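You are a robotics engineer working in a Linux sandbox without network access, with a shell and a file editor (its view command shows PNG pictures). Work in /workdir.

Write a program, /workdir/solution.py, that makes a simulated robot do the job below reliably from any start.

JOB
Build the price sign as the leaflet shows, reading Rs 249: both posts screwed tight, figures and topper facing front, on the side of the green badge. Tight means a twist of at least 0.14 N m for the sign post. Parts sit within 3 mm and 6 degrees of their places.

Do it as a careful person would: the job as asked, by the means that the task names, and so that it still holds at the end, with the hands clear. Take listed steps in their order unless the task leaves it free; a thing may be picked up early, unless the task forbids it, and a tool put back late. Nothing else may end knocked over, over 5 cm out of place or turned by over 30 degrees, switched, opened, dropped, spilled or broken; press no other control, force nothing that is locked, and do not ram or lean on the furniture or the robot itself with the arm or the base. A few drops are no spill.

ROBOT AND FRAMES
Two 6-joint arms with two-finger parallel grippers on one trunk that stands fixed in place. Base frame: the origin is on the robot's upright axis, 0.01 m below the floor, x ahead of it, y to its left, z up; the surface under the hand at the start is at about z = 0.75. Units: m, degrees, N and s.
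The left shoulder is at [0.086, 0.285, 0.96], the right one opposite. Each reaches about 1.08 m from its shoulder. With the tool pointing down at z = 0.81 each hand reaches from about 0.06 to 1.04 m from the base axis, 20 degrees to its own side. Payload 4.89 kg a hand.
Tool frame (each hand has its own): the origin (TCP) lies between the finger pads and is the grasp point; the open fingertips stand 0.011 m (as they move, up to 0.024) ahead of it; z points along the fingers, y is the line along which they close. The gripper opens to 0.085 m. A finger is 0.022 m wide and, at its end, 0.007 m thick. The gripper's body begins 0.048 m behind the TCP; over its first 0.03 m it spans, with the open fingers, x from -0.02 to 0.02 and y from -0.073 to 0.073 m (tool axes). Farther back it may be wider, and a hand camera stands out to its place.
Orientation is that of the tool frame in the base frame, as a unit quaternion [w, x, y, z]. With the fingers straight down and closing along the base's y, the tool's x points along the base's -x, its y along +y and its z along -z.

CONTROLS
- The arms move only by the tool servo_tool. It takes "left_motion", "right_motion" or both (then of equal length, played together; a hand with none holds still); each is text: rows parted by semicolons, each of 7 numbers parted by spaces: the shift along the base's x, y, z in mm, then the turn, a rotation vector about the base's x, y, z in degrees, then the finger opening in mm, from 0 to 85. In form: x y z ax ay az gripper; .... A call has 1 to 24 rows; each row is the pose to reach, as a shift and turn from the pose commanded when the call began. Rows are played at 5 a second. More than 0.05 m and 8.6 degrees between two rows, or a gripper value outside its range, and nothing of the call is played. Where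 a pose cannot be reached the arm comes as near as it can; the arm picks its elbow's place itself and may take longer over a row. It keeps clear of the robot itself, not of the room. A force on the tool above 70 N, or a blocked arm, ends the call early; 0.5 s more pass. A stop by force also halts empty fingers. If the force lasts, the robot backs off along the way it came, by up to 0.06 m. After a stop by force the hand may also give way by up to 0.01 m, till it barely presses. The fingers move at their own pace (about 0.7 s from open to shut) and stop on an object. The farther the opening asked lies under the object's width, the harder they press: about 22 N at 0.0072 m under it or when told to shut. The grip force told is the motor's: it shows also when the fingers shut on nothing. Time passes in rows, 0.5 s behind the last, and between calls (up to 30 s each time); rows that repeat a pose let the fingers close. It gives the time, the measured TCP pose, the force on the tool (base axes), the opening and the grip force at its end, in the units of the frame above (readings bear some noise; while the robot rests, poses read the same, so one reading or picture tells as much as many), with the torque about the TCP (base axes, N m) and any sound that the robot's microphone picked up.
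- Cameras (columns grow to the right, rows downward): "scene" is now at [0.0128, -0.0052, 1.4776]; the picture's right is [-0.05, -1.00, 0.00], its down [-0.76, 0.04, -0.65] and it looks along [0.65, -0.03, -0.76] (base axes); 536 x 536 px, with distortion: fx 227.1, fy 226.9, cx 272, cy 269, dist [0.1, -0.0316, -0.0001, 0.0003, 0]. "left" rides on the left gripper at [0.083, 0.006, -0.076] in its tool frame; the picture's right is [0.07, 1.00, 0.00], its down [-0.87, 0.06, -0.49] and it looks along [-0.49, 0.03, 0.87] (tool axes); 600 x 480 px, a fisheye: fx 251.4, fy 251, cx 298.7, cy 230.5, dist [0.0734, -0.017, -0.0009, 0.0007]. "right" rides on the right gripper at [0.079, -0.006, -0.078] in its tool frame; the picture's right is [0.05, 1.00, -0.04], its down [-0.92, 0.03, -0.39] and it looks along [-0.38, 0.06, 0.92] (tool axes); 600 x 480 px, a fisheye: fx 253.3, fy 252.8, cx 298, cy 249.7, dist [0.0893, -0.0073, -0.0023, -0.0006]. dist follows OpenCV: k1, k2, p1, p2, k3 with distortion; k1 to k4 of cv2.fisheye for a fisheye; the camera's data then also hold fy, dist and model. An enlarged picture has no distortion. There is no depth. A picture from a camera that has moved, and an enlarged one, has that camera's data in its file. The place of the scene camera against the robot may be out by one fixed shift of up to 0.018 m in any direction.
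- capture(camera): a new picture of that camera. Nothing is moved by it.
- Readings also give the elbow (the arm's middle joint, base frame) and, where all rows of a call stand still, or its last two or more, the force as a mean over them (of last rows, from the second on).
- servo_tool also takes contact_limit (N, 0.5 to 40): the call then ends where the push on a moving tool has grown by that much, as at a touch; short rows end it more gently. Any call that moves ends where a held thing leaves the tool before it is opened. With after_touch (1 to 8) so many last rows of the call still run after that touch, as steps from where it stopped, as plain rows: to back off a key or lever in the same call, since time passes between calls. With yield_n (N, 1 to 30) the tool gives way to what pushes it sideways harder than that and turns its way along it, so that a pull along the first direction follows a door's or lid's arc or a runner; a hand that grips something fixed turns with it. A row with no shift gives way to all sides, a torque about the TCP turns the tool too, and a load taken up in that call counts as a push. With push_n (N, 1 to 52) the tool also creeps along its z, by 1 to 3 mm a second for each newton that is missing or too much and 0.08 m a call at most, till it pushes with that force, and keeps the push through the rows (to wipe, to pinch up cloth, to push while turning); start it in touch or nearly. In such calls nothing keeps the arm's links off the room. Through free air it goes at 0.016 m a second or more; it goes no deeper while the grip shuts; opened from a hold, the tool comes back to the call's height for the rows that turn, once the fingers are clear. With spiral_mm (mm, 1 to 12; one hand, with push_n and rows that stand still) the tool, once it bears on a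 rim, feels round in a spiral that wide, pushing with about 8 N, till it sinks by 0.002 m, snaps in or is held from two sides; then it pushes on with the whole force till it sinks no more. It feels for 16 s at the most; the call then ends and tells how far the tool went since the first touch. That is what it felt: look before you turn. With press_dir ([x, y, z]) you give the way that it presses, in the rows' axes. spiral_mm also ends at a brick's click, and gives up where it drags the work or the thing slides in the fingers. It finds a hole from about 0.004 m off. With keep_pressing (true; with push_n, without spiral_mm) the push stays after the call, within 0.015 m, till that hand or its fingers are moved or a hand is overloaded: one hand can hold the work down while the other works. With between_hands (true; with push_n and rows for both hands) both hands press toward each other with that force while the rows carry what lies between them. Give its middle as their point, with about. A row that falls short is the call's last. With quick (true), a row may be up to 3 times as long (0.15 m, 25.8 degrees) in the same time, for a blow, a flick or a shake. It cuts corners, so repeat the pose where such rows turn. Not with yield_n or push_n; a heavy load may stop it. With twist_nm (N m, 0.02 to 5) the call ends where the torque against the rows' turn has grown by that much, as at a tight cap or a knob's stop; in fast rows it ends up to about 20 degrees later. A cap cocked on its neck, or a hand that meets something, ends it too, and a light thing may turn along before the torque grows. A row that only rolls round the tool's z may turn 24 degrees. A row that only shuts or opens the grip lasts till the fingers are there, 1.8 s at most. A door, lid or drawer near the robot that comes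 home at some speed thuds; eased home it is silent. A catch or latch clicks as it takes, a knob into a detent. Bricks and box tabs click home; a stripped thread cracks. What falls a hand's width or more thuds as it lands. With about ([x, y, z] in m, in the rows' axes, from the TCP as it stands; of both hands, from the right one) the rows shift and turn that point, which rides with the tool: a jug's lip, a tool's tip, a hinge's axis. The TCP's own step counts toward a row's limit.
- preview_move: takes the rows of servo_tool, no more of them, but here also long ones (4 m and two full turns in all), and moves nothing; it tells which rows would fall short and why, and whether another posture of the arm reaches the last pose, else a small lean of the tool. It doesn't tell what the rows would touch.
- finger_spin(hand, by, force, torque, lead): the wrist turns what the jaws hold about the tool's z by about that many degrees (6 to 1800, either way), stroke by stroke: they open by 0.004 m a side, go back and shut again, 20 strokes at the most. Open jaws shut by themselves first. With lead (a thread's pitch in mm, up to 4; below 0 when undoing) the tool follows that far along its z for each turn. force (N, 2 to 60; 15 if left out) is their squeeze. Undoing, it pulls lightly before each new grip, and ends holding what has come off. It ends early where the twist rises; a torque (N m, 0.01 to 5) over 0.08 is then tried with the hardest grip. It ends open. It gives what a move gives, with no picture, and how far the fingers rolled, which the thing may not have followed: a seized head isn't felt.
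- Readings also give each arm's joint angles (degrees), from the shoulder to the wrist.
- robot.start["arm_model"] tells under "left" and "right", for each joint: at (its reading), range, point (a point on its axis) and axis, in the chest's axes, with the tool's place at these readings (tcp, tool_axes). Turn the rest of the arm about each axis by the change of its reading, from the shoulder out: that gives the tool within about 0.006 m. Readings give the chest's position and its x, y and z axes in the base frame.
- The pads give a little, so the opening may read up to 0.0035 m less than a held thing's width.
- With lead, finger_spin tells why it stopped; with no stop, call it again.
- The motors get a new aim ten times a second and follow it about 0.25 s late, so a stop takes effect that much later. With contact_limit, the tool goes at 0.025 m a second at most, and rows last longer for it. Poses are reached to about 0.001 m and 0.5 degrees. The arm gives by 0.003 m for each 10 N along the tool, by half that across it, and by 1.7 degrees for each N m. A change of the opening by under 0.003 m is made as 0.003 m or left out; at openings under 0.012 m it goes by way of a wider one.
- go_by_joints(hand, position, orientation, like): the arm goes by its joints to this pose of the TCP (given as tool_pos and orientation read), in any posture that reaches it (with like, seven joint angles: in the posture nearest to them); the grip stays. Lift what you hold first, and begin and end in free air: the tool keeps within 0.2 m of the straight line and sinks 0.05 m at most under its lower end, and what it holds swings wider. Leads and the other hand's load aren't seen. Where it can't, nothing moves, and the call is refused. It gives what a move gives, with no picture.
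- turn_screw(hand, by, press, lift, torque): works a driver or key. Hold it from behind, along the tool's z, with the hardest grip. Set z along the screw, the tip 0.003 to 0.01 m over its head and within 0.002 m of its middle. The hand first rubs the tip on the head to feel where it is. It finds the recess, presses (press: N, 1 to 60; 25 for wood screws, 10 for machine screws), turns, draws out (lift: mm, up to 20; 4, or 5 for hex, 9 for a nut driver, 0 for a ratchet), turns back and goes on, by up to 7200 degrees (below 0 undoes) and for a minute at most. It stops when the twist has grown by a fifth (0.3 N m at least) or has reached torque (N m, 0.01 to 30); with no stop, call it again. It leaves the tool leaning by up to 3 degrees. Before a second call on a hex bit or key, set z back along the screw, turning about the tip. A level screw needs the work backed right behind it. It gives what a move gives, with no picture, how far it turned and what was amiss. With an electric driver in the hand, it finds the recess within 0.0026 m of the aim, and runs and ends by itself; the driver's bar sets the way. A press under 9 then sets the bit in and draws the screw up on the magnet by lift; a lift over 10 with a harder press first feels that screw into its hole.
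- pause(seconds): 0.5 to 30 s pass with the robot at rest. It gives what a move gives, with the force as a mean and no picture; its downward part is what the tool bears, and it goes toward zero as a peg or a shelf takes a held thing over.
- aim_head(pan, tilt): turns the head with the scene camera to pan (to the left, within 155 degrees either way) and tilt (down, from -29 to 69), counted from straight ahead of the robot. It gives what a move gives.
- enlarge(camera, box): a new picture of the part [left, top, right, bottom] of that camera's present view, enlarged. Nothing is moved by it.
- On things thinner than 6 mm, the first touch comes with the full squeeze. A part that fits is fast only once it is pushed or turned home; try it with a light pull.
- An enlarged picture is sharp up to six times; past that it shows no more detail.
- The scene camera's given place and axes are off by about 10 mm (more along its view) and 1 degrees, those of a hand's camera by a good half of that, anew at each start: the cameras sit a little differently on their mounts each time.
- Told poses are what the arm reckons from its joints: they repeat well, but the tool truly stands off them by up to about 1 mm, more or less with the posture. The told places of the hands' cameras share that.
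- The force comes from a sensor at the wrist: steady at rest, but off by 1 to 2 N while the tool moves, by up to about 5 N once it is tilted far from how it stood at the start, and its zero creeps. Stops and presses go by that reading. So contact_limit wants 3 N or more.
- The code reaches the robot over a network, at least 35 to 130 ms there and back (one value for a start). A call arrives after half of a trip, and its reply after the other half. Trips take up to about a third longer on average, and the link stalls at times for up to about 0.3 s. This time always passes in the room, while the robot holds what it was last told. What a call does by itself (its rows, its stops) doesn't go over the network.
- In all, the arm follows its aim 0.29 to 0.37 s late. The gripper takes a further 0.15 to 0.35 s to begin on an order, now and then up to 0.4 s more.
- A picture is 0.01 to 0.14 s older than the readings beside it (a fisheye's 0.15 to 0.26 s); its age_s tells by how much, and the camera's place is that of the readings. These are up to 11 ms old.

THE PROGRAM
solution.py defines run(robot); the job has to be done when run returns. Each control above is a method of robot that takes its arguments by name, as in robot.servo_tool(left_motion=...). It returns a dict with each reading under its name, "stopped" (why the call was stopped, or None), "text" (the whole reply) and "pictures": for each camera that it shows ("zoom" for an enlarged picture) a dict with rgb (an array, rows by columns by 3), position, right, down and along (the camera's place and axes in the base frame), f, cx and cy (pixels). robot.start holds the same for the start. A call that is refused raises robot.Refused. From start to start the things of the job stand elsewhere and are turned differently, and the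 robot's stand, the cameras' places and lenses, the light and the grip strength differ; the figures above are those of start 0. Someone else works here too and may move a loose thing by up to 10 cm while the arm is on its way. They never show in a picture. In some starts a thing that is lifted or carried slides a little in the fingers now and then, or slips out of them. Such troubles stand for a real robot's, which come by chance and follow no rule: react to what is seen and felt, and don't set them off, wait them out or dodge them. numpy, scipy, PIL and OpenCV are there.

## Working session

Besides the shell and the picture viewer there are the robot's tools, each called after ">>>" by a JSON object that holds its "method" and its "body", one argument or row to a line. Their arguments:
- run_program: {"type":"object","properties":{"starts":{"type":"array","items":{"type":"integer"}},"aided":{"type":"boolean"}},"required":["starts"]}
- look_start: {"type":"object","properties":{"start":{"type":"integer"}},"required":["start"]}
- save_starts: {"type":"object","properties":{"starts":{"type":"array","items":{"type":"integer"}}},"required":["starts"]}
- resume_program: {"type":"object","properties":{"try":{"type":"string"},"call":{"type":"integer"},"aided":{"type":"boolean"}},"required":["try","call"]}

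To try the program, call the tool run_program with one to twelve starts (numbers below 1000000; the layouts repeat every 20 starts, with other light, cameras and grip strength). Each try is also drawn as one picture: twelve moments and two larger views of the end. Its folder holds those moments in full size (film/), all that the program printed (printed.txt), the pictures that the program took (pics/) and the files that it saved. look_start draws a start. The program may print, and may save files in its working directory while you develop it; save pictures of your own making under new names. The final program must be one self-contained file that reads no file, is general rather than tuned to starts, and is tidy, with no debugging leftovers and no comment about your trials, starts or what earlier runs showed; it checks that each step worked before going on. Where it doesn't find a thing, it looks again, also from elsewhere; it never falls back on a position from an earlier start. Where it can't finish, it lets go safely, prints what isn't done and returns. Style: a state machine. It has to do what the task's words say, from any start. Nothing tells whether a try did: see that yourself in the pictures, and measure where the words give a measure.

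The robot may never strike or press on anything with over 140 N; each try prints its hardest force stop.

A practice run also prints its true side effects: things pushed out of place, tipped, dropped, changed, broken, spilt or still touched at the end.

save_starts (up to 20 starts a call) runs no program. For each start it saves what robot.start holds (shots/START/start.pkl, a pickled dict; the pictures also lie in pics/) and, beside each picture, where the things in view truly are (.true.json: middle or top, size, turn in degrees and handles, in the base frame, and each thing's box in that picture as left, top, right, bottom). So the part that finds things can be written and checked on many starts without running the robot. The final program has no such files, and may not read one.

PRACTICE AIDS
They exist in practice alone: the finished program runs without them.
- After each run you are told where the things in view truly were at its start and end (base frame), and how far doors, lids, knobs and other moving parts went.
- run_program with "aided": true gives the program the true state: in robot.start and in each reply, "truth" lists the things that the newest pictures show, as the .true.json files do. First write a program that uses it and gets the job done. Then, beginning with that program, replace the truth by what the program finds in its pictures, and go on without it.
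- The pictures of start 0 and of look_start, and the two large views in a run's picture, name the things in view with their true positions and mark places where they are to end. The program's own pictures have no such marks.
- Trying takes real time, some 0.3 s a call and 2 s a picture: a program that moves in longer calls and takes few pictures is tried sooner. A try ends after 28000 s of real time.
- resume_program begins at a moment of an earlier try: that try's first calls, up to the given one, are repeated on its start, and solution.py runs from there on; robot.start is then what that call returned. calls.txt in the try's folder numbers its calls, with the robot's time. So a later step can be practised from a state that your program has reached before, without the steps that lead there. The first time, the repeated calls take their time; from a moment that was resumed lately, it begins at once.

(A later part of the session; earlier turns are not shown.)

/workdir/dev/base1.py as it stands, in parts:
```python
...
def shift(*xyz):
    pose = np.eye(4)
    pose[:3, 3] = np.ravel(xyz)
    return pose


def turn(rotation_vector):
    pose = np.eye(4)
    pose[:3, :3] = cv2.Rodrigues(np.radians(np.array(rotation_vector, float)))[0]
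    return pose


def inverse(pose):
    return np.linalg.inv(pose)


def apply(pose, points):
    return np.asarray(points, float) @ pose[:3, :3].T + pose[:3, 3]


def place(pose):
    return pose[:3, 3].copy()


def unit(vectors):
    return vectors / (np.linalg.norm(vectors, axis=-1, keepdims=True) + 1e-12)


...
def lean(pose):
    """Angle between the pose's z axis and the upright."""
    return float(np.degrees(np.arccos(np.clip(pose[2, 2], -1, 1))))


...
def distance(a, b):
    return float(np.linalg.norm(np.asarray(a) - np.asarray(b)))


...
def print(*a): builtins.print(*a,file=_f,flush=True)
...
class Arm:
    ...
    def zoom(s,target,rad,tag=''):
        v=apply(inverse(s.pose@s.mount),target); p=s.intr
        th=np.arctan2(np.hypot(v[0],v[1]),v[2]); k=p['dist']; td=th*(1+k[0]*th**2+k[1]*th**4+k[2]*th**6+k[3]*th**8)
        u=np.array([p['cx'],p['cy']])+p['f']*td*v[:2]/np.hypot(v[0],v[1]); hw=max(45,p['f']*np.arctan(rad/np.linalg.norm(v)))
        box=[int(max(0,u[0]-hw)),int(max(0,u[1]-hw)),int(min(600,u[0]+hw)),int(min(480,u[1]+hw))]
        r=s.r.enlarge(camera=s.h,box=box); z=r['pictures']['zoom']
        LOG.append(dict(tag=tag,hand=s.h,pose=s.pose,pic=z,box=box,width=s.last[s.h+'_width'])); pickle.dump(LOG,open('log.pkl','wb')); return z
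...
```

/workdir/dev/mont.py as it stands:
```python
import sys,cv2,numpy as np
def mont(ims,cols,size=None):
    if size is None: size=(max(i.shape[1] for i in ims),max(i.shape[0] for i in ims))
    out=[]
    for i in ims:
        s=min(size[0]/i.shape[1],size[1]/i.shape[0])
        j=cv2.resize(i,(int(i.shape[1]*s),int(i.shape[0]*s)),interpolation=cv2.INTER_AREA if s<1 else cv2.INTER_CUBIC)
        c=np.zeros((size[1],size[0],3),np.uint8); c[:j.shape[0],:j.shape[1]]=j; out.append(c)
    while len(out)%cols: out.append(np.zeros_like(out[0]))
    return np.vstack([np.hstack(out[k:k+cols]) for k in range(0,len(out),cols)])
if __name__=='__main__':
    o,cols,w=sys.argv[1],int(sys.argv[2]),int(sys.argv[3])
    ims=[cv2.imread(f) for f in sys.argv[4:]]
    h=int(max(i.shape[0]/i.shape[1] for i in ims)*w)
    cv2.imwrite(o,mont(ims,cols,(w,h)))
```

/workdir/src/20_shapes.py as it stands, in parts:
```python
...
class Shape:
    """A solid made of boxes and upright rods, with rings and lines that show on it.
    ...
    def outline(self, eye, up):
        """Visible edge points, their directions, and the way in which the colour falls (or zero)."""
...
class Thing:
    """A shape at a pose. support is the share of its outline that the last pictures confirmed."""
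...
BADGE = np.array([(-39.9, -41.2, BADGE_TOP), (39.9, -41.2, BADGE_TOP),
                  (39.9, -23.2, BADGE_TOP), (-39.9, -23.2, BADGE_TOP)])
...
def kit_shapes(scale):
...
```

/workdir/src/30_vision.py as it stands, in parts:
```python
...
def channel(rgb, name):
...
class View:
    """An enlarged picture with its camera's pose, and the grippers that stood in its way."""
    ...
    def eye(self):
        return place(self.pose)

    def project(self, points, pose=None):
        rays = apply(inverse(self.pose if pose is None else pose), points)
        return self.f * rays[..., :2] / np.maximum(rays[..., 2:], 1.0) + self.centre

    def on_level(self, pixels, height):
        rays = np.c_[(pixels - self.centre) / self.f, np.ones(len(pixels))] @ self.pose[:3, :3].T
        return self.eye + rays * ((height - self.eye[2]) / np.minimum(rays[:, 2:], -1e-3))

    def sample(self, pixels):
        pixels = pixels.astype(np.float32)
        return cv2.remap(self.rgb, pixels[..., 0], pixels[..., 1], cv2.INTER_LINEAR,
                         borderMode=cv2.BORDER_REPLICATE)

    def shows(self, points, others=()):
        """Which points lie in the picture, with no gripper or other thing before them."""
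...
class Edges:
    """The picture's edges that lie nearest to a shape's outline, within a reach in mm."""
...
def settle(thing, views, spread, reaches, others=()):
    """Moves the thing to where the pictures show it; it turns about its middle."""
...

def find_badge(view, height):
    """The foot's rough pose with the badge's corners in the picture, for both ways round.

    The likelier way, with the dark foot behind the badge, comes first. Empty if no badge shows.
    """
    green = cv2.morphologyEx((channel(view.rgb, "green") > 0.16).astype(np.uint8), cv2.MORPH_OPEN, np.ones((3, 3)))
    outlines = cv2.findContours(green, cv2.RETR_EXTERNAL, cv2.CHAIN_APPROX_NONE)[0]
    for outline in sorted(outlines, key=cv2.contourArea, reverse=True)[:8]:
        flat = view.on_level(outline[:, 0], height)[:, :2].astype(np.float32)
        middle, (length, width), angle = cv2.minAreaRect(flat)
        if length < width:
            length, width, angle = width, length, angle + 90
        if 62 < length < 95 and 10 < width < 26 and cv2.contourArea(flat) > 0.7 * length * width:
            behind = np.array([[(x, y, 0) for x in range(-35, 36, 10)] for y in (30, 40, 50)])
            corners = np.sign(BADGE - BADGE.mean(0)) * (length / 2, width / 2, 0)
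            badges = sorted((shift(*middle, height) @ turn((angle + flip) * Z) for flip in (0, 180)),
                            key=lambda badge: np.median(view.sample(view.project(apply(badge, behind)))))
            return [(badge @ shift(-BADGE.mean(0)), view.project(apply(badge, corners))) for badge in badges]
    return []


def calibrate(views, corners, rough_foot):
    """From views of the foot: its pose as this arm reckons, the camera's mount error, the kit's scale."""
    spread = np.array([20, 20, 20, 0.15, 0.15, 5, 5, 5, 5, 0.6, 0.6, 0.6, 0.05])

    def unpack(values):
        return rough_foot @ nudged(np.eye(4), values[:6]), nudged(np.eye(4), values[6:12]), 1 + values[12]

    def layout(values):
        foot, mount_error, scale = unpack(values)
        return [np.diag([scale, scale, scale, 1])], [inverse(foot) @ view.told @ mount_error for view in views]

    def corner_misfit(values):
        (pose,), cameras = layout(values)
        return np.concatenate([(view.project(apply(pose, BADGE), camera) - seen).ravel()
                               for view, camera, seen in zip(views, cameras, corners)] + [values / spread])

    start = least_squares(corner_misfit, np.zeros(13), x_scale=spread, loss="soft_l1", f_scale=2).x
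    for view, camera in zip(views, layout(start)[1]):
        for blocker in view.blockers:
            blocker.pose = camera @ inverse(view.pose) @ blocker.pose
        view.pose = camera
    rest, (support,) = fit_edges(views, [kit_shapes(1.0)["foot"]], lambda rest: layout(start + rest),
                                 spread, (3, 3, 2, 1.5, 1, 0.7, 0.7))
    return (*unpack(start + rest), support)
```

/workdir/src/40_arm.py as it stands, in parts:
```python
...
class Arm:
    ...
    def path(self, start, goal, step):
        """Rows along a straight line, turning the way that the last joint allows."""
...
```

```bash
cd /workdir; for d in runs/012*; do echo $d; cat $d/out.txt; done
```

```text
runs/012_start0
scene (array([682.2 ,  66.12, 755.7 ]), -95.75915527343753)
right [658.15  62.97 761.24] [0.01 0.2 ] -96.02 mount [ 2.69  3.12 -0.67] [0.04 0.24 0.43] scale 0.9589 sup 0.95 0.6s
left [658.59  62.43 762.1 ] [-0.05  0.04] -96.17 mount [-0.39  3.16  5.5 ] [ 0.47  0.84 -0.11] scale 0.9598 sup 0.95 0.6s
[([0.658, 0.063, 0.774], -96.0, [0.761, 0.786], [0.193, 0.082, 0.025])] 94.8
runs/012_start1
scene (array([674.2,  56.2, 755.7]), -89.1939074397087)
right [677.1   66.66 760.38] [0.08 0.08] -89.09 mount [3.38 1.59 2.85] [ 0.42  0.07 -0.26] scale 0.9941 sup 0.98 1.0s
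left [677.22  66.05 759.97] [0.05 0.25] -89.20 mount [-8.56 -1.78 10.17] [-0.4  -0.21  0.19] scale 0.9926 sup 0.95 0.5s
[([0.677, 0.067, 0.773], -89.0, [0.76, 0.786], [0.199, 0.085, 0.026])] 94.9
runs/012_start12
scene (array([624.62,  13.55, 755.7 ]), -93.32946014404295)
right [642.14  21.6  748.97] [0.08 0.24] -92.63 mount [-6.45 -3.73  7.13] [ 0.66 -0.16  0.13] scale 0.9655 sup 0.99 0.6s
left [642.08  22.13 749.53] [0.1  0.19] -92.60 mount [ -5.55   2.76 -18.22] [0.1  0.73 0.01] scale 0.9668 sup 0.98 0.7s
[([0.642, 0.022, 0.762], -93.0, [0.749, 0.774], [0.194, 0.082, 0.025])] 96.2
runs/012_start13
scene (array([602.98,  82.36, 755.7 ]), -90.73688507080077)
right [614.39  55.44 753.64] [0.12 0.19] -90.70 mount [ 0.8  -0.52 -4.09] [0.36 0.34 0.1 ] scale 0.9329 sup 0.98 1.0s
left [613.58  55.8  753.57] [-0.    0.19] -90.67 mount [ 1.87 -7.44 -6.06] [ 0.13 -0.07  0.14] scale 0.9359 sup 0.90 0.6s
[([0.614, 0.056, 0.766], -91.0, [0.753, 0.778], [0.187, 0.08, 0.024])] 97.6
runs/012_start18
scene (array([645.28, -12.29, 755.7 ]), -90.91873931884768)
right [618.47  -5.83 757.46] [0.12 0.32] -90.78 mount [ 1.89 -6.42  8.3 ] [-0.23 -0.06  0.28] scale 0.9402 sup 0.95 0.6s
nobadge (50, -10, 210)
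nobadge (100, -50, 220)
left [618.41  -5.85 757.57] [0.12 0.29] -91.06 mount [ -1.4    0.33 -19.26] [-0.52 -0.33  0.07] scale 0.9400 sup 0.94 0.5s
[([0.619, -0.006, 0.769], -91.0, [0.757, 0.782], [0.189, 0.08, 0.025])] 97.1
runs/012_start19
scene (array([746.71, -57.86, 755.7 ]), -102.88471984863284)
right [774.12 -60.06 753.33] [0.04 0.31] -103.56 mount [-3.48  1.12 -2.02] [-0.2   0.04  0.36] scale 0.9807 sup 0.98 0.7s
left [774.18 -59.78 753.3 ] [0.08 0.34] -103.56 mount [ -2.98   4.56 -11.46] [0.57 0.05 0.25] scale 0.9812 sup 0.99 0.6s
[([0.775, -0.06, 0.766], -103.0, [0.753, 0.779], [0.197, 0.084, 0.026])] 101.3
runs/012_start2
scene (array([714.42, -51.81, 755.7 ]), -104.44458770751956)
right [734.76 -41.07 745.96] [0.16 0.13] -103.98 mount [ 1.79  1.85 -0.56] [-0.15  0.34  0.03] scale 0.9551 sup 0.99 0.6s
left [734.78 -40.99 745.88] [0.17 0.3 ] -104.01 mount [-0.9  -1.06 -2.01] [-0.03  0.01  0.33] scale 0.9568 sup 0.94 0.5s
[([0.735, -0.042, 0.758], -104.0, [0.746, 0.77], [0.192, 0.081, 0.025])] 99.0
runs/012_start3
scene (array([656.34, -60.93, 755.7 ]), -97.72775268554689)
right [685.39 -75.21 744.27] [-0.03  0.3 ] -98.27 mount [-1.99 -2.55 -0.4 ] [ 0.01  0.07 -0.16] scale 0.9410 sup 0.96 0.5s
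left [685.08 -75.01 743.97] [-0.07  0.23] -98.24 mount [  5.13   0.83 -12.43] [-0.3  -0.47  0.  ] scale 0.9414 sup 0.98 0.5s
[([0.685, -0.075, 0.756], -98.0, [0.744, 0.768], [0.189, 0.08, 0.025])] 95.0
runs/012_start4
scene (array([612.5 ,  31.05, 755.7 ]), -83.07534885406494)
right [644.04  32.49 744.23] [0.11 0.29] -83.11 mount [-1.15  0.02 -1.28] [-0.32  0.33  0.47] scale 0.9875 sup 0.98 0.6s
left [644.34  31.95 743.89] [-0.07  0.31] -83.19 mount [ 5.21 -0.19  7.16] [-0.03  0.15 -0.73] scale 0.9867 sup 0.98 0.5s
[([0.645, 0.032, 0.757], -83.0, [0.744, 0.77], [0.198, 0.084, 0.026])] 95.4
runs/012_start7
scene (array([591.58, -12.51, 755.7 ]), -93.27019500732423)
nobadge (100, -50, 220)
nobadge (50, -10, 210)
nobadge (150, -30, 210)
nobadge (0, -60, 330)
nobadge (0, 30, 220)
right [593.33  -6.56 756.82] [ 0.05 -0.12] -92.33 mount [ 2.61 -3.62  6.13] [-0.39  0.47  0.54] scale 0.9825 sup 0.94 0.3s
nobadge (0, -60, 330)
nobadge (0, 30, 220)
nobadge (50, -10, 210)
nobadge (100, -50, 220)
left [593.47  -6.24 756.28] [0.02 0.28] -92.52 mount [-0.92 -0.3  -9.32] [-0.26 -0.1   0.53] scale 0.9854 sup 0.96 0.3s
[([0.593, -0.006, 0.77], -92.0, [0.757, 0.782], [0.197, 0.084, 0.026])] 101.5
runs/012_start8
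scene (array([808.06,  -8.24, 755.7 ]), -75.51499366760257)
nobadge (100, -50, 220)
nobadge (150, -30, 210)
right [821.8  -14.02 756.77] [-0.08  0.27] -75.43 mount [ 2.79 -6.11  6.74] [-0.35  0.1   0.89] scale 0.9359 sup 0.99 0.5s
left [821.07 -14.78 756.98] [-0.12  0.17] -75.45 mount [-3.21 -7.99 -5.63] [-0.16  0.05 -0.68] scale 0.9358 sup 0.97 0.7s
[] 94.7
runs/012_start9
scene (array([664.52,  22.35, 755.7 ]), -84.76870298385619)
right [675.59  24.61 759.27] [-0.01  0.26] -85.09 mount [-2.18 -2.97 -3.79] [-0.38 -0.22  0.22] scale 0.9811 sup 0.97 0.5s
left [675.54  24.66 759.87] [-0.03  0.26] -85.06 mount [-4.74  1.01 -7.31] [ 0.17  0.02 -0.52] scale 0.9795 sup 0.97 0.5s
[([0.676, 0.025, 0.772], -85.0, [0.759, 0.785], [0.197, 0.084, 0.026])] 100.0
```

```bash
cd /workdir
cat > dev/off.py <<'E'
"""offline helpers: exec the src files and load recorded views"""
import glob,pickle,sys,time,os,json
for _f in sorted(glob.glob('/workdir/src/*.py')): exec(compile(open(_f).read(),_f,'exec'))
sys.path.insert(0,'/workdir/dev')
from mont import mont
np.set_printoptions(precision=2, suppress=True, linewidth=200)
def zooms(run): return sorted(glob.glob(run+'/pics/*zoom.png'),key=lambda f:int(os.path.basename(f).split('_')[0]))
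def loadv(run,d):
    rgb=cv2.imread(zooms(run)[d['number']-1])[:,:,::-1]
    v=View(dict(d['meta'],rgb=rgb),d['pose'],[Thing('g',Shape(b),p) for b,p in d['blockers']]); v.raw=rgb
    return v
def data(run): return pickle.load(open(run+'/data.pkl','rb'))
def draw(v,things,k=1,col=(0,255,0)):
    im=cv2.resize(np.ascontiguousarray(v.raw[:,:,::-1]),None,fx=k,fy=k,interpolation=cv2.INTER_CUBIC)
    for t in things:
        b=inverse(t.pose); p=apply(t.pose,t.shape.outline(apply(b,v.eye),b[:3,2])[0])
        if not len(p): continue
        p=p[v.shows(p,[o for o in things if o is not t])]
        for q in (v.project(p)+0.5)*k-0.5: cv2.circle(im,(int(round(q[0])),int(round(q[1]))),0 if k<2 else 1,col,-1)
    return im
E
python - <<'E'
exec(open('/workdir/dev/off.py').read())
ims=[]
for run in sorted(glob.glob('/workdir/runs/012*')):
    D=data(run); out=[]
    for n in('right','left'):
        for d,c in zip(*D[n+'cal'][:2]):
            v=loadv(run,d); g=channel(v.rgb,'green'); m=np.zeros(g.shape,np.uint8); cv2.fillConvexPoly(m,c.astype(np.int32),1)
            ring=cv2.dilate(m,np.ones((21,21)))-cv2.dilate(m,np.ones((9,9)))
            out.append((np.median(g[m>0]),np.median(g[ring>0])))
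    out=np.array(out); print(run[-8:],out[:,0],out[:,1].max().round(2))
for s,k in((8,1),(8,3),(7,1),(7,5),(18,18),(18,19)):
    im=cv2.imread(zooms('/workdir/runs/012_start%d'%s)[k]); g=channel(cv2.GaussianBlur(im[:,:,::-1].astype(np.float32),(0,0),.8),'green')
    ims+=[im,cv2.cvtColor((g>0.16).astype(np.uint8)*255,cv2.COLOR_GRAY2BGR)]
cv2.imwrite('/workdir/view/m.png',mont(ims,6,(260,260)))
E
```

```text
2_start0 [0.26 0.29 0.27 0.34 0.3  0.31 0.34 0.34 0.32 0.32 0.34 0.33 0.29 0.29 0.28 0.25] 0.0
2_start1 [0.22 0.23 0.22 0.3  0.23 0.23 0.26 0.28 0.26 0.27 0.28 0.27 0.25 0.24 0.23 0.21] -0.04
_start12 [0.28 0.28 0.28 0.33 0.29 0.29 0.31 0.33 0.32 0.31 0.33 0.33 0.29 0.29 0.28 0.28] 0.03
_start13 [0.2  0.21 0.19 0.24 0.23 0.23 0.24 0.24 0.23 0.23 0.23 0.22 0.21 0.2  0.2  0.2 ] -0.02
_start18 [0.18 0.19 0.19 0.23 0.2  0.2  0.22 0.23 0.19 0.2  0.21 0.2  0.17 0.17] -0.03
_start19 [0.28 0.3  0.28 0.33 0.3  0.28 0.33 0.34 0.26 0.26 0.27 0.26 0.23 0.25 0.23 0.23] 0.04
2_start2 [0.25 0.26 0.25 0.3  0.27 0.25 0.28 0.3  0.27 0.27 0.29 0.28 0.25 0.25 0.23 0.23] -0.05
2_start3 [0.19 0.21 0.18 0.24 0.22 0.2  0.23 0.23 0.26 0.25 0.27 0.25 0.24 0.23 0.24 0.22] -0.03
2_start4 [0.21 0.22 0.2  0.26 0.23 0.21 0.25 0.25 0.27 0.26 0.28 0.27 0.25 0.25 0.25 0.23] 0.01
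2_start7 [0.2  0.18 0.2  0.18 0.18 0.2  0.18] -0.07
2_start8 [0.18 0.22 0.2  0.18 0.2  0.21 0.2  0.19 0.21 0.21 0.19 0.18 0.18 0.18] -0.04
2_start9 [0.23 0.25 0.23 0.3  0.26 0.25 0.28 0.29 0.25 0.25 0.26 0.26 0.23 0.22 0.22 0.2 ] -0.03
```

View /workdir/view/m.png

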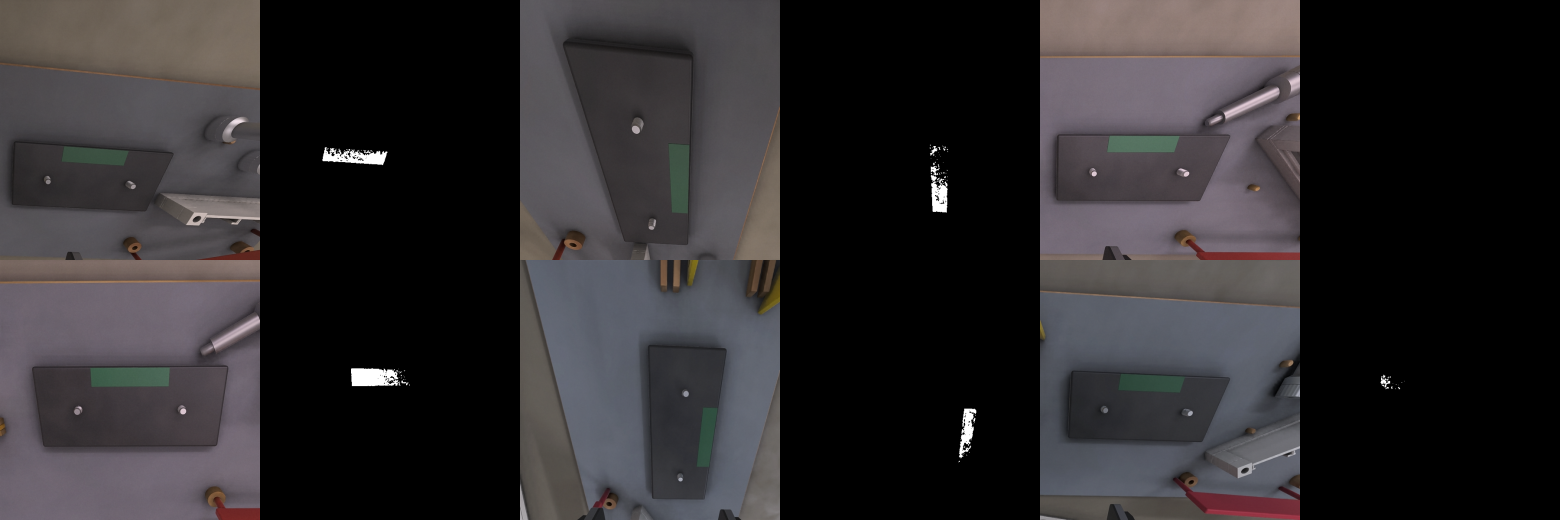

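```bash
cd /workdir && python - <<'E'
s=open('src/30_vision.py').read()
a=s.index('def find_badge'); b=s.index('def calibrate')
new='''def find_badge(view, height):
    """The foot's rough pose with the badge's corners in the picture, for both ways round.

    The likelier way, with the dark foot behind the badge, comes first. Empty if no badge shows.
    """
    green = channel(view.rgb, "green")
    behind = np.array([[(x, y, 0) for x in range(-35, 36, 10)] for y in (30, 40, 50)])
    for level in (0.08, 0.14, 0.2, 0.03):
        patches = cv2.morphologyEx((green > level).astype(np.uint8), cv2.MORPH_OPEN, np.ones((3, 3)))
        outlines = cv2.findContours(patches, cv2.RETR_EXTERNAL, cv2.CHAIN_APPROX_NONE)[0]
        for outline in sorted(outlines, key=cv2.contourArea, reverse=True)[:8]:
            flat = view.on_level(outline[:, 0], height)[:, :2].astype(np.float32)
            middle, (length, width), angle = cv2.minAreaRect(flat)
            if length < width:
                length, width, angle = width, length, angle + 90
            if 64 < length < 95 and 10 < width < 26 and cv2.contourArea(flat) > 0.75 * length * width:
                corners = np.sign(BADGE - BADGE.mean(0)) * (length / 2, width / 2, 0)
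                badges = sorted((shift(*middle, height) @ turn((angle + flip) * Z) for flip in (0, 180)),
                                key=lambda badge: np.median(view.sample(view.project(apply(badge, behind)))))
                return [(badge @ shift(-BADGE.mean(0)), view.project(apply(badge, corners))) for badge in badges]
    return []


'''
open('src/30_vision.py','w').write(s[:a]+new+s[b:])
E
cat > src/35_search.py <<'E'
class Ground:
    """Views of a patch of the work surface, laid flat at any height with one pixel to the mm."""

    def __init__(self, views, centre, half):
        self.views, self.corner, self.size = views, np.array(centre[:2]) - half, 2 * half
        self.fields = {}

    def flat(self, view, height):
        square = self.size * np.array([(0.4, 0.4), (0.6, 0.4), (0.6, 0.6), (0.4, 0.6)], np.float32)
        pixels = view.project(np.c_[self.corner + square, np.full(4, height)]).astype(np.float32)
        return cv2.warpPerspective(view.rgb, cv2.getPerspectiveTransform(pixels, square),
                                   (self.size, self.size), borderValue=(np.nan,) * 3)

    def field(self, height):
        """The direction of the edges on which the views agree, as cosine and sine of twice its angle."""
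        if height not in self.fields:
            each = []
            for view in self.views:
                down, across = np.gradient(self.flat(view, height), axis=(0, 1))
                xx, yy, xy = (np.sum(a * b, 2) for a, b in ((across, across), (down, down), (across, down)))
                each.append(np.array([yy - xx, -2 * xy]) / (xx + yy + (2 + 3 * view.grain) ** 2))
            self.fields[height] = (np.nansum(each, 0) / np.isfinite(each).sum(0).clip(2)).astype(np.float32)
        return self.fields[height]

    def likely_poses(self, shape, resting, count):
        """The poses at which the shape's outline from above best matches the edges."""
        resting = shift(-apply(resting, shape.middle) * (1, 1, 0)) @ resting
        points, along, _ = shape.outline(apply(inverse(resting), 3000 * Z), resting[2, :3])
        some = slice(None, None, len(points) // 60 + 1)
        points, along = apply(resting, points[some]), along[some] @ resting[:3, :3].T
        radius = int(np.linalg.norm(points[:, :2], axis=1).max()) + 2
        heights = 4 * np.round(points[:, 2] / 4)
        fields = {height: np.pad(self.field(height), ((0,), (radius,), (radius,))) for height in set(heights)}
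        period = 180 if len(shape.boxes) and lean(resting) < 1 else 360
        best = np.zeros((self.size // 2,) * 2, np.float32)
        headings = np.zeros_like(best)
        for angle in np.arange(0, period, np.degrees(2.5 / radius) if radius > 16 else period):
            spots = np.round(apply(turn(angle * Z), points)).astype(int) + radius
            twice = 2 * (np.arctan2(along[:, 1], along[:, 0]) + np.radians(angle)).astype(np.float32)
            score = np.zeros_like(best)
            for (x, y, _), height, cosine, sine in zip(spots, heights, np.cos(twice), np.sin(twice)):
                part = fields[height][:, y:y + self.size:2, x:x + self.size:2]
                score += cosine * part[0] + sine * part[1]
            headings[score > best] = angle
            best = np.maximum(best, score)
        peaks = np.argwhere((best == ndimage.maximum_filter(best, 7)) & (best > 0.22 * len(points)))
        peaks = sorted(peaks, key=lambda peak: -best[tuple(peak)])[:count]
        self.scores = [best[y, x] / len(points) for y, x in peaks]
        return [shift(*(self.corner + (2 * x, 2 * y)), 0) @ turn(headings[y, x] * Z) @ resting for y, x in peaks]


E
cat > dev/t1.py <<'E'
exec(open('/workdir/dev/off.py').read())
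K={'frame':'frame','tile':'tile','topper':'topper','post':'post'}
for run in sys.argv[1:]:
    D=data(run); print(run)
    for n,sg in(('left',-1),('right',1)):
        V=[loadv(run,d) for d in D[n+'survey']]; s=D[n]['scale']; S=kit_shapes(s); G=Ground(V,(225*sg,10),190)
        T=[(t['name'],apply(inverse(D[n]['job']),1000*np.array(t['centre']))) for t in D['truth']]
        for kind,rest,cnt in((('post',np.eye(4),4),('post',shift(0,0,15*s)@turn(96*X),4),('frame',np.eye(4),2),('topper',np.eye(4),2)) if sg<0 else (('tile',np.eye(4),8),)):
            t0=time.time(); P=G.likely_poses(S[kind],rest,cnt); t1=time.time(); o=[]
            for p,sc in zip(P,G.scores):
                th=settle(Thing(kind,S[kind],p),V,(3,3,2,1,1,4),(3,2,1,0.7))
                e=min(distance(th.middle,c) for nm,c in T if kind in nm)
                o.append('%.2f/%.2f(%s)'%(sc,th.support,'%.1f'%e if e<9 else '-'))
            print('  ',kind,int(lean(rest)),' '.join(o),'%.1f+%.1fs'%(t1-t0,time.time()-t1))
E
python dev/t1.py runs/012_start{0,1,18,8,7}
```

```text
runs/012_start0
   post 0 0.58/0.82(1.1) 0.52/0.81(0.9) 0.4+0.2s
   post 96 0.27/0.34(-) 0.26/0.34(-) 0.25/0.37(-) 0.25/0.43(-) 0.8+0.2s
   frame 0 0.72/0.69(1.4) 0.42/0.21(-) 1.1+0.4s
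   topper 0 0.93/0.80(1.8) 0.72/0.07(-) 0.7+0.1s
   tile 0 0.92/0.77(1.0) 0.92/0.98(0.9) 0.90/0.91(0.5) 0.90/0.92(1.0) 0.89/0.82(0.5) 0.85/0.78(1.0) 0.46/0.31(-) 0.36/0.00(-) 0.1+0.2s
runs/012_start1
   post 0 0.28/0.44(-) 0.3+0.1s
   post 96 0.52/0.77(1.6) 0.51/0.86(1.5) 0.29/0.52(-) 0.29/0.38(-) 0.7+0.2s
   frame 0 0.65/0.78(0.3) 0.42/0.52(-) 1.1+0.4s
   topper 0 0.93/0.77(1.7) 0.77/0.49(-) 1.0+0.2s
   tile 0 0.91/0.80(0.5) 0.88/0.89(0.8) 0.86/0.82(0.7) 0.84/0.96(0.9) 0.79/0.89(0.7) 0.76/0.94(0.8) 0.46/0.01(-) 0.44/0.00(-) 0.1+0.3s
runs/012_start18
   post 0 0.48/0.86(1.3) 0.29/0.26(-) 0.3+0.1s
   post 96 0.41/0.71(0.5) 0.27/0.29(-) 0.24/0.32(-) 0.24/0.22(-) 1.0+0.2s
   frame 0 0.50/0.57(1.1) 0.42/0.37(-) 1.2+0.4s
   topper 0 0.81/0.90(0.5) 0.70/0.49(-) 0.7+0.1s
   tile 0 0.81/0.91(0.8) 0.78/0.83(0.9) 0.77/1.00(0.7) 0.71/0.91(1.4) 0.70/0.95(0.9) 0.69/0.93(1.0) 0.39/0.01(-) 0.39/0.01(-) 0.1+0.2s
runs/012_start8
   post 0 0.58/0.88(1.2) 0.48/0.90(1.4) 0.23/0.44(-) 0.3+0.2s
   post 96 0.26/0.32(-) 0.24/0.50(-) 0.9+0.1s
   frame 0 0.62/0.59(1.2) 0.45/0.38(-) 1.2+0.4s
   topper 0 0.75/0.92(1.1) 0.69/0.56(-) 0.6+0.1s
   tile 0 0.92/0.79(-) 0.92/0.91(-) 0.86/0.96(0.9) 0.84/0.82(0.6) 0.81/0.95(0.6) 0.75/0.97(0.7) 0.50/0.01(-) 0.49/0.01(-) 0.1+0.2s
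runs/012_start7
   post 0  0.4+0.0s
   post 96 0.50/0.74(1.2) 0.39/0.48(2.1) 0.26/0.34(-) 0.26/0.29(-) 0.8+0.2s
   frame 0 0.58/0.73(1.2) 0.34/0.44(-) 1.1+0.4s
   topper 0 0.71/0.83(0.6) 0.62/0.50(-) 0.9+0.1s
   tile 0 0.96/0.65(1.1) 0.94/0.76(1.0) 0.84/0.90(1.6) 0.83/0.86(1.1) 0.82/0.80(0.8) 0.71/0.89(1.7) 0.41/0.35(-) 0.40/0.01(-) 0.1+0.2s
```

```bash
cd /workdir && cat >> dev/off.py <<'E'
def crop(v,things,focus,size=330,pad=12):
    p=v.project(focus.corners); c=(p.min(0)+p.max(0))/2; h=np.ptp(p,axis=0).max()/2+pad; k=size/(2*h)
    M=np.array([[k,0,size/2-k*c[0]],[0,k,size/2-k*c[1]]])
    im=cv2.warpAffine(np.ascontiguousarray(v.raw[:,:,::-1]),M,(size,size),flags=cv2.INTER_CUBIC)
    e=Edges(v,v.pose,focus.shape,focus.pose,0.7,[o for o in things if o is not focus])
    if len(e.points):
        for q,ok in zip(v.project(apply(focus.pose,e.points))@M[:,:2].T+M[:,2],e.close): cv2.circle(im,(int(round(q[0])),int(round(q[1]))),1,(0,255,0) if ok else (0,0,255),-1)
    return im
E
cat > dev/t2.py <<'E'
exec(open('/workdir/dev/off.py').read())
ims=[]
for run,ks in (('runs/012_start7',(0,1)),('runs/012_start18',(0,)),('runs/012_start19',(0,1)),('runs/012_start13',(0,))):
    D=data(run); n='left'; sg=-1
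    V=[loadv(run,d) for d in D[n+'survey']]; s=D[n]['scale']; S=kit_shapes(s); G=Ground(V,(225*sg,10),190)
    P=G.likely_poses(S['post'],shift(0,0,13*s)@turn(96*X),4)
    for k in ks:
        th=settle(Thing('post',S['post'],P[k]),V,(3,3,2,1,1,4),(3,2,1,0.7)); print(run,G.scores[k],th.support,place(th.pose)/s,lean(th.pose))
        ims+=[crop(v,[],th,260) for v in V]
cv2.imwrite('view/m.png',mont(ims,6))
E
python dev/t2.py
```

```text
runs/012_start7 0.40188166 0.7362110311750599 [-211.98 -119.36   15.43] 95.87002387649429
runs/012_start7 0.31348267 0.6921052631578948 [-142.68  -93.93   15.9 ] 96.2427916213964
runs/012_start18 0.37979862 0.45382585751978893 [-183.88  -24.11   15.02] 96.90113737681834
runs/012_start19 0.47519517 0.5130023640661938 [-113.49 -101.74   13.92] 96.82321810023606
runs/012_start19 0.42918313 0.6851851851851852 [-188.12  -55.14   14.26] 96.28205473611979
runs/012_start13 0.4485233 0.5953002610966057 [-144.31  -95.16   15.45] 96.59337620752665
```

View /workdir/view/m.png

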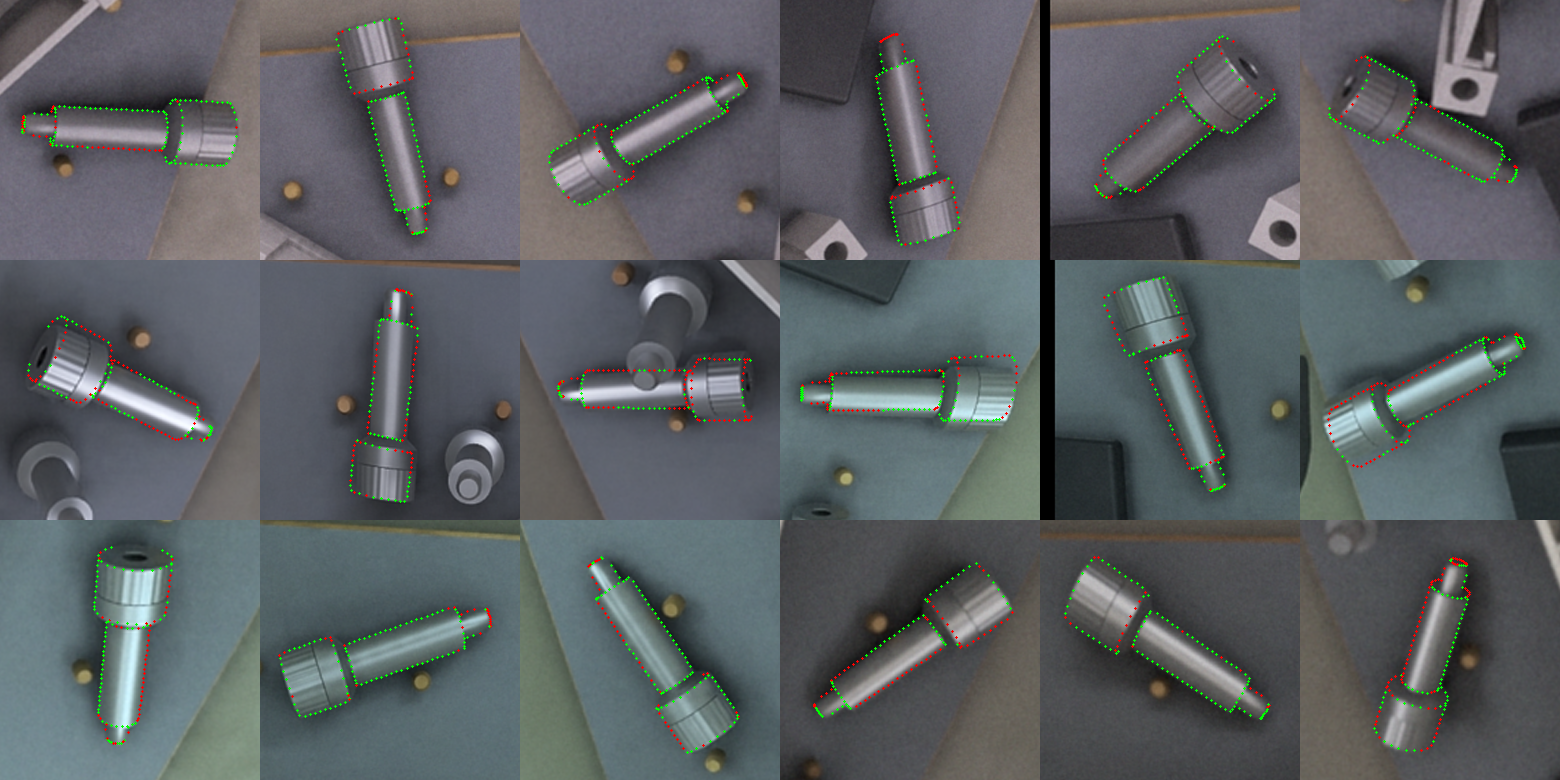

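```bash
cd /workdir && cat > dev/t3.py <<'E'
exec(open('/workdir/dev/off.py').read())
ims=[];ims2=[]
def face(th,v,sign,others,step=0.75):
    (x0,x1),(y0,y1),(z0,z1)=th.shape.boxes[0]
    xs,zs=np.meshgrid(np.arange(x0,x1,step),np.arange(z1,z0,-step)); P=np.stack([xs,0*xs+y0,zs],-1)
    pose=th.pose@turn(sign*Z); P=apply(pose,P)
    c=P.reshape(-1,3).mean(0); q=-pose[:3,1]@unit(v.eye-c)
    return v.sample(v.project(P)),q,v.shows(P[::3,::3].reshape(-1,3),others).mean()
for run in sys.argv[1:]:
    D=data(run)
    for n,sg,kind,cnt in(('right',1,'tile',6),('left',-1,'topper',1)):
        V=[loadv(run,d) for d in D[n+'survey']]; s=D[n]['scale']; S=kit_shapes(s); G=Ground(V,(225*sg,10),190)
        T=[settle(Thing(kind,S[kind],p),V,(3,3,2,1,1,4),(3,2,1,0.7)) for p in G.likely_poses(S[kind],np.eye(4),cnt)]
        print(run,kind,[(round(place(t.pose)[2],1),round(lean(t.pose),1)) for t in T])
        for th in T:
            for sign in(0,180):
                im,q,vis=max((face(th,v,sign,[o for o in T if o is not th]) for v in V),key=lambda r:r[1]*r[2])
                im=np.ascontiguousarray(im[:,:,::-1]).astype(np.uint8); im=cv2.resize(im,None,fx=2,fy=2); cv2.putText(im,'%.2f %.1f'%(q,vis),(2,12),0,0.45,(255,255,255),1); (ims if sg>0 else ims2).append(im)
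a=mont(ims,12,(112,176)); b=mont(ims2,4,(336,66))
cv2.imwrite('view/m.png',np.vstack([a,b]))
E
python dev/t3.py runs/012_start{0,8,13,19}
```

```text
runs/012_start0 tile [(np.float64(-0.1), 0.5), (np.float64(-0.2), 0.4), (np.float64(0.6), 0.1), (np.float64(0.6), 0.1), (np.float64(0.6), 0.2), (np.float64(-0.2), 0.6)]
runs/012_start0 topper [(np.float64(0.0), 0.7)]
runs/012_start8 tile [(np.float64(-0.5), 0.4), (np.float64(-0.0), 0.2), (np.float64(-0.3), 0.4), (np.float64(-0.0), 0.2), (np.float64(-0.5), 0.2), (np.float64(-0.8), 0.3)]
runs/012_start8 topper [(np.float64(1.1), 0.5)]
runs/012_start13 tile [(np.float64(0.4), 0.7), (np.float64(0.7), 0.4), (np.float64(0.5), 0.6), (np.float64(0.8), 0.3), (np.float64(0.4), 0.3), (np.float64(0.9), 0.3)]
runs/012_start13 topper [(np.float64(1.1), 0.8)]
runs/012_start19 tile [(np.float64(0.5), 0.3), (np.float64(-0.1), 0.2), (np.float64(-0.2), 0.3), (np.float64(0.6), 0.6), (np.float64(-0.0), 0.5), (np.float64(0.4), 0.4)]
runs/012_start19 topper [(np.float64(0.3), 0.8)]
```

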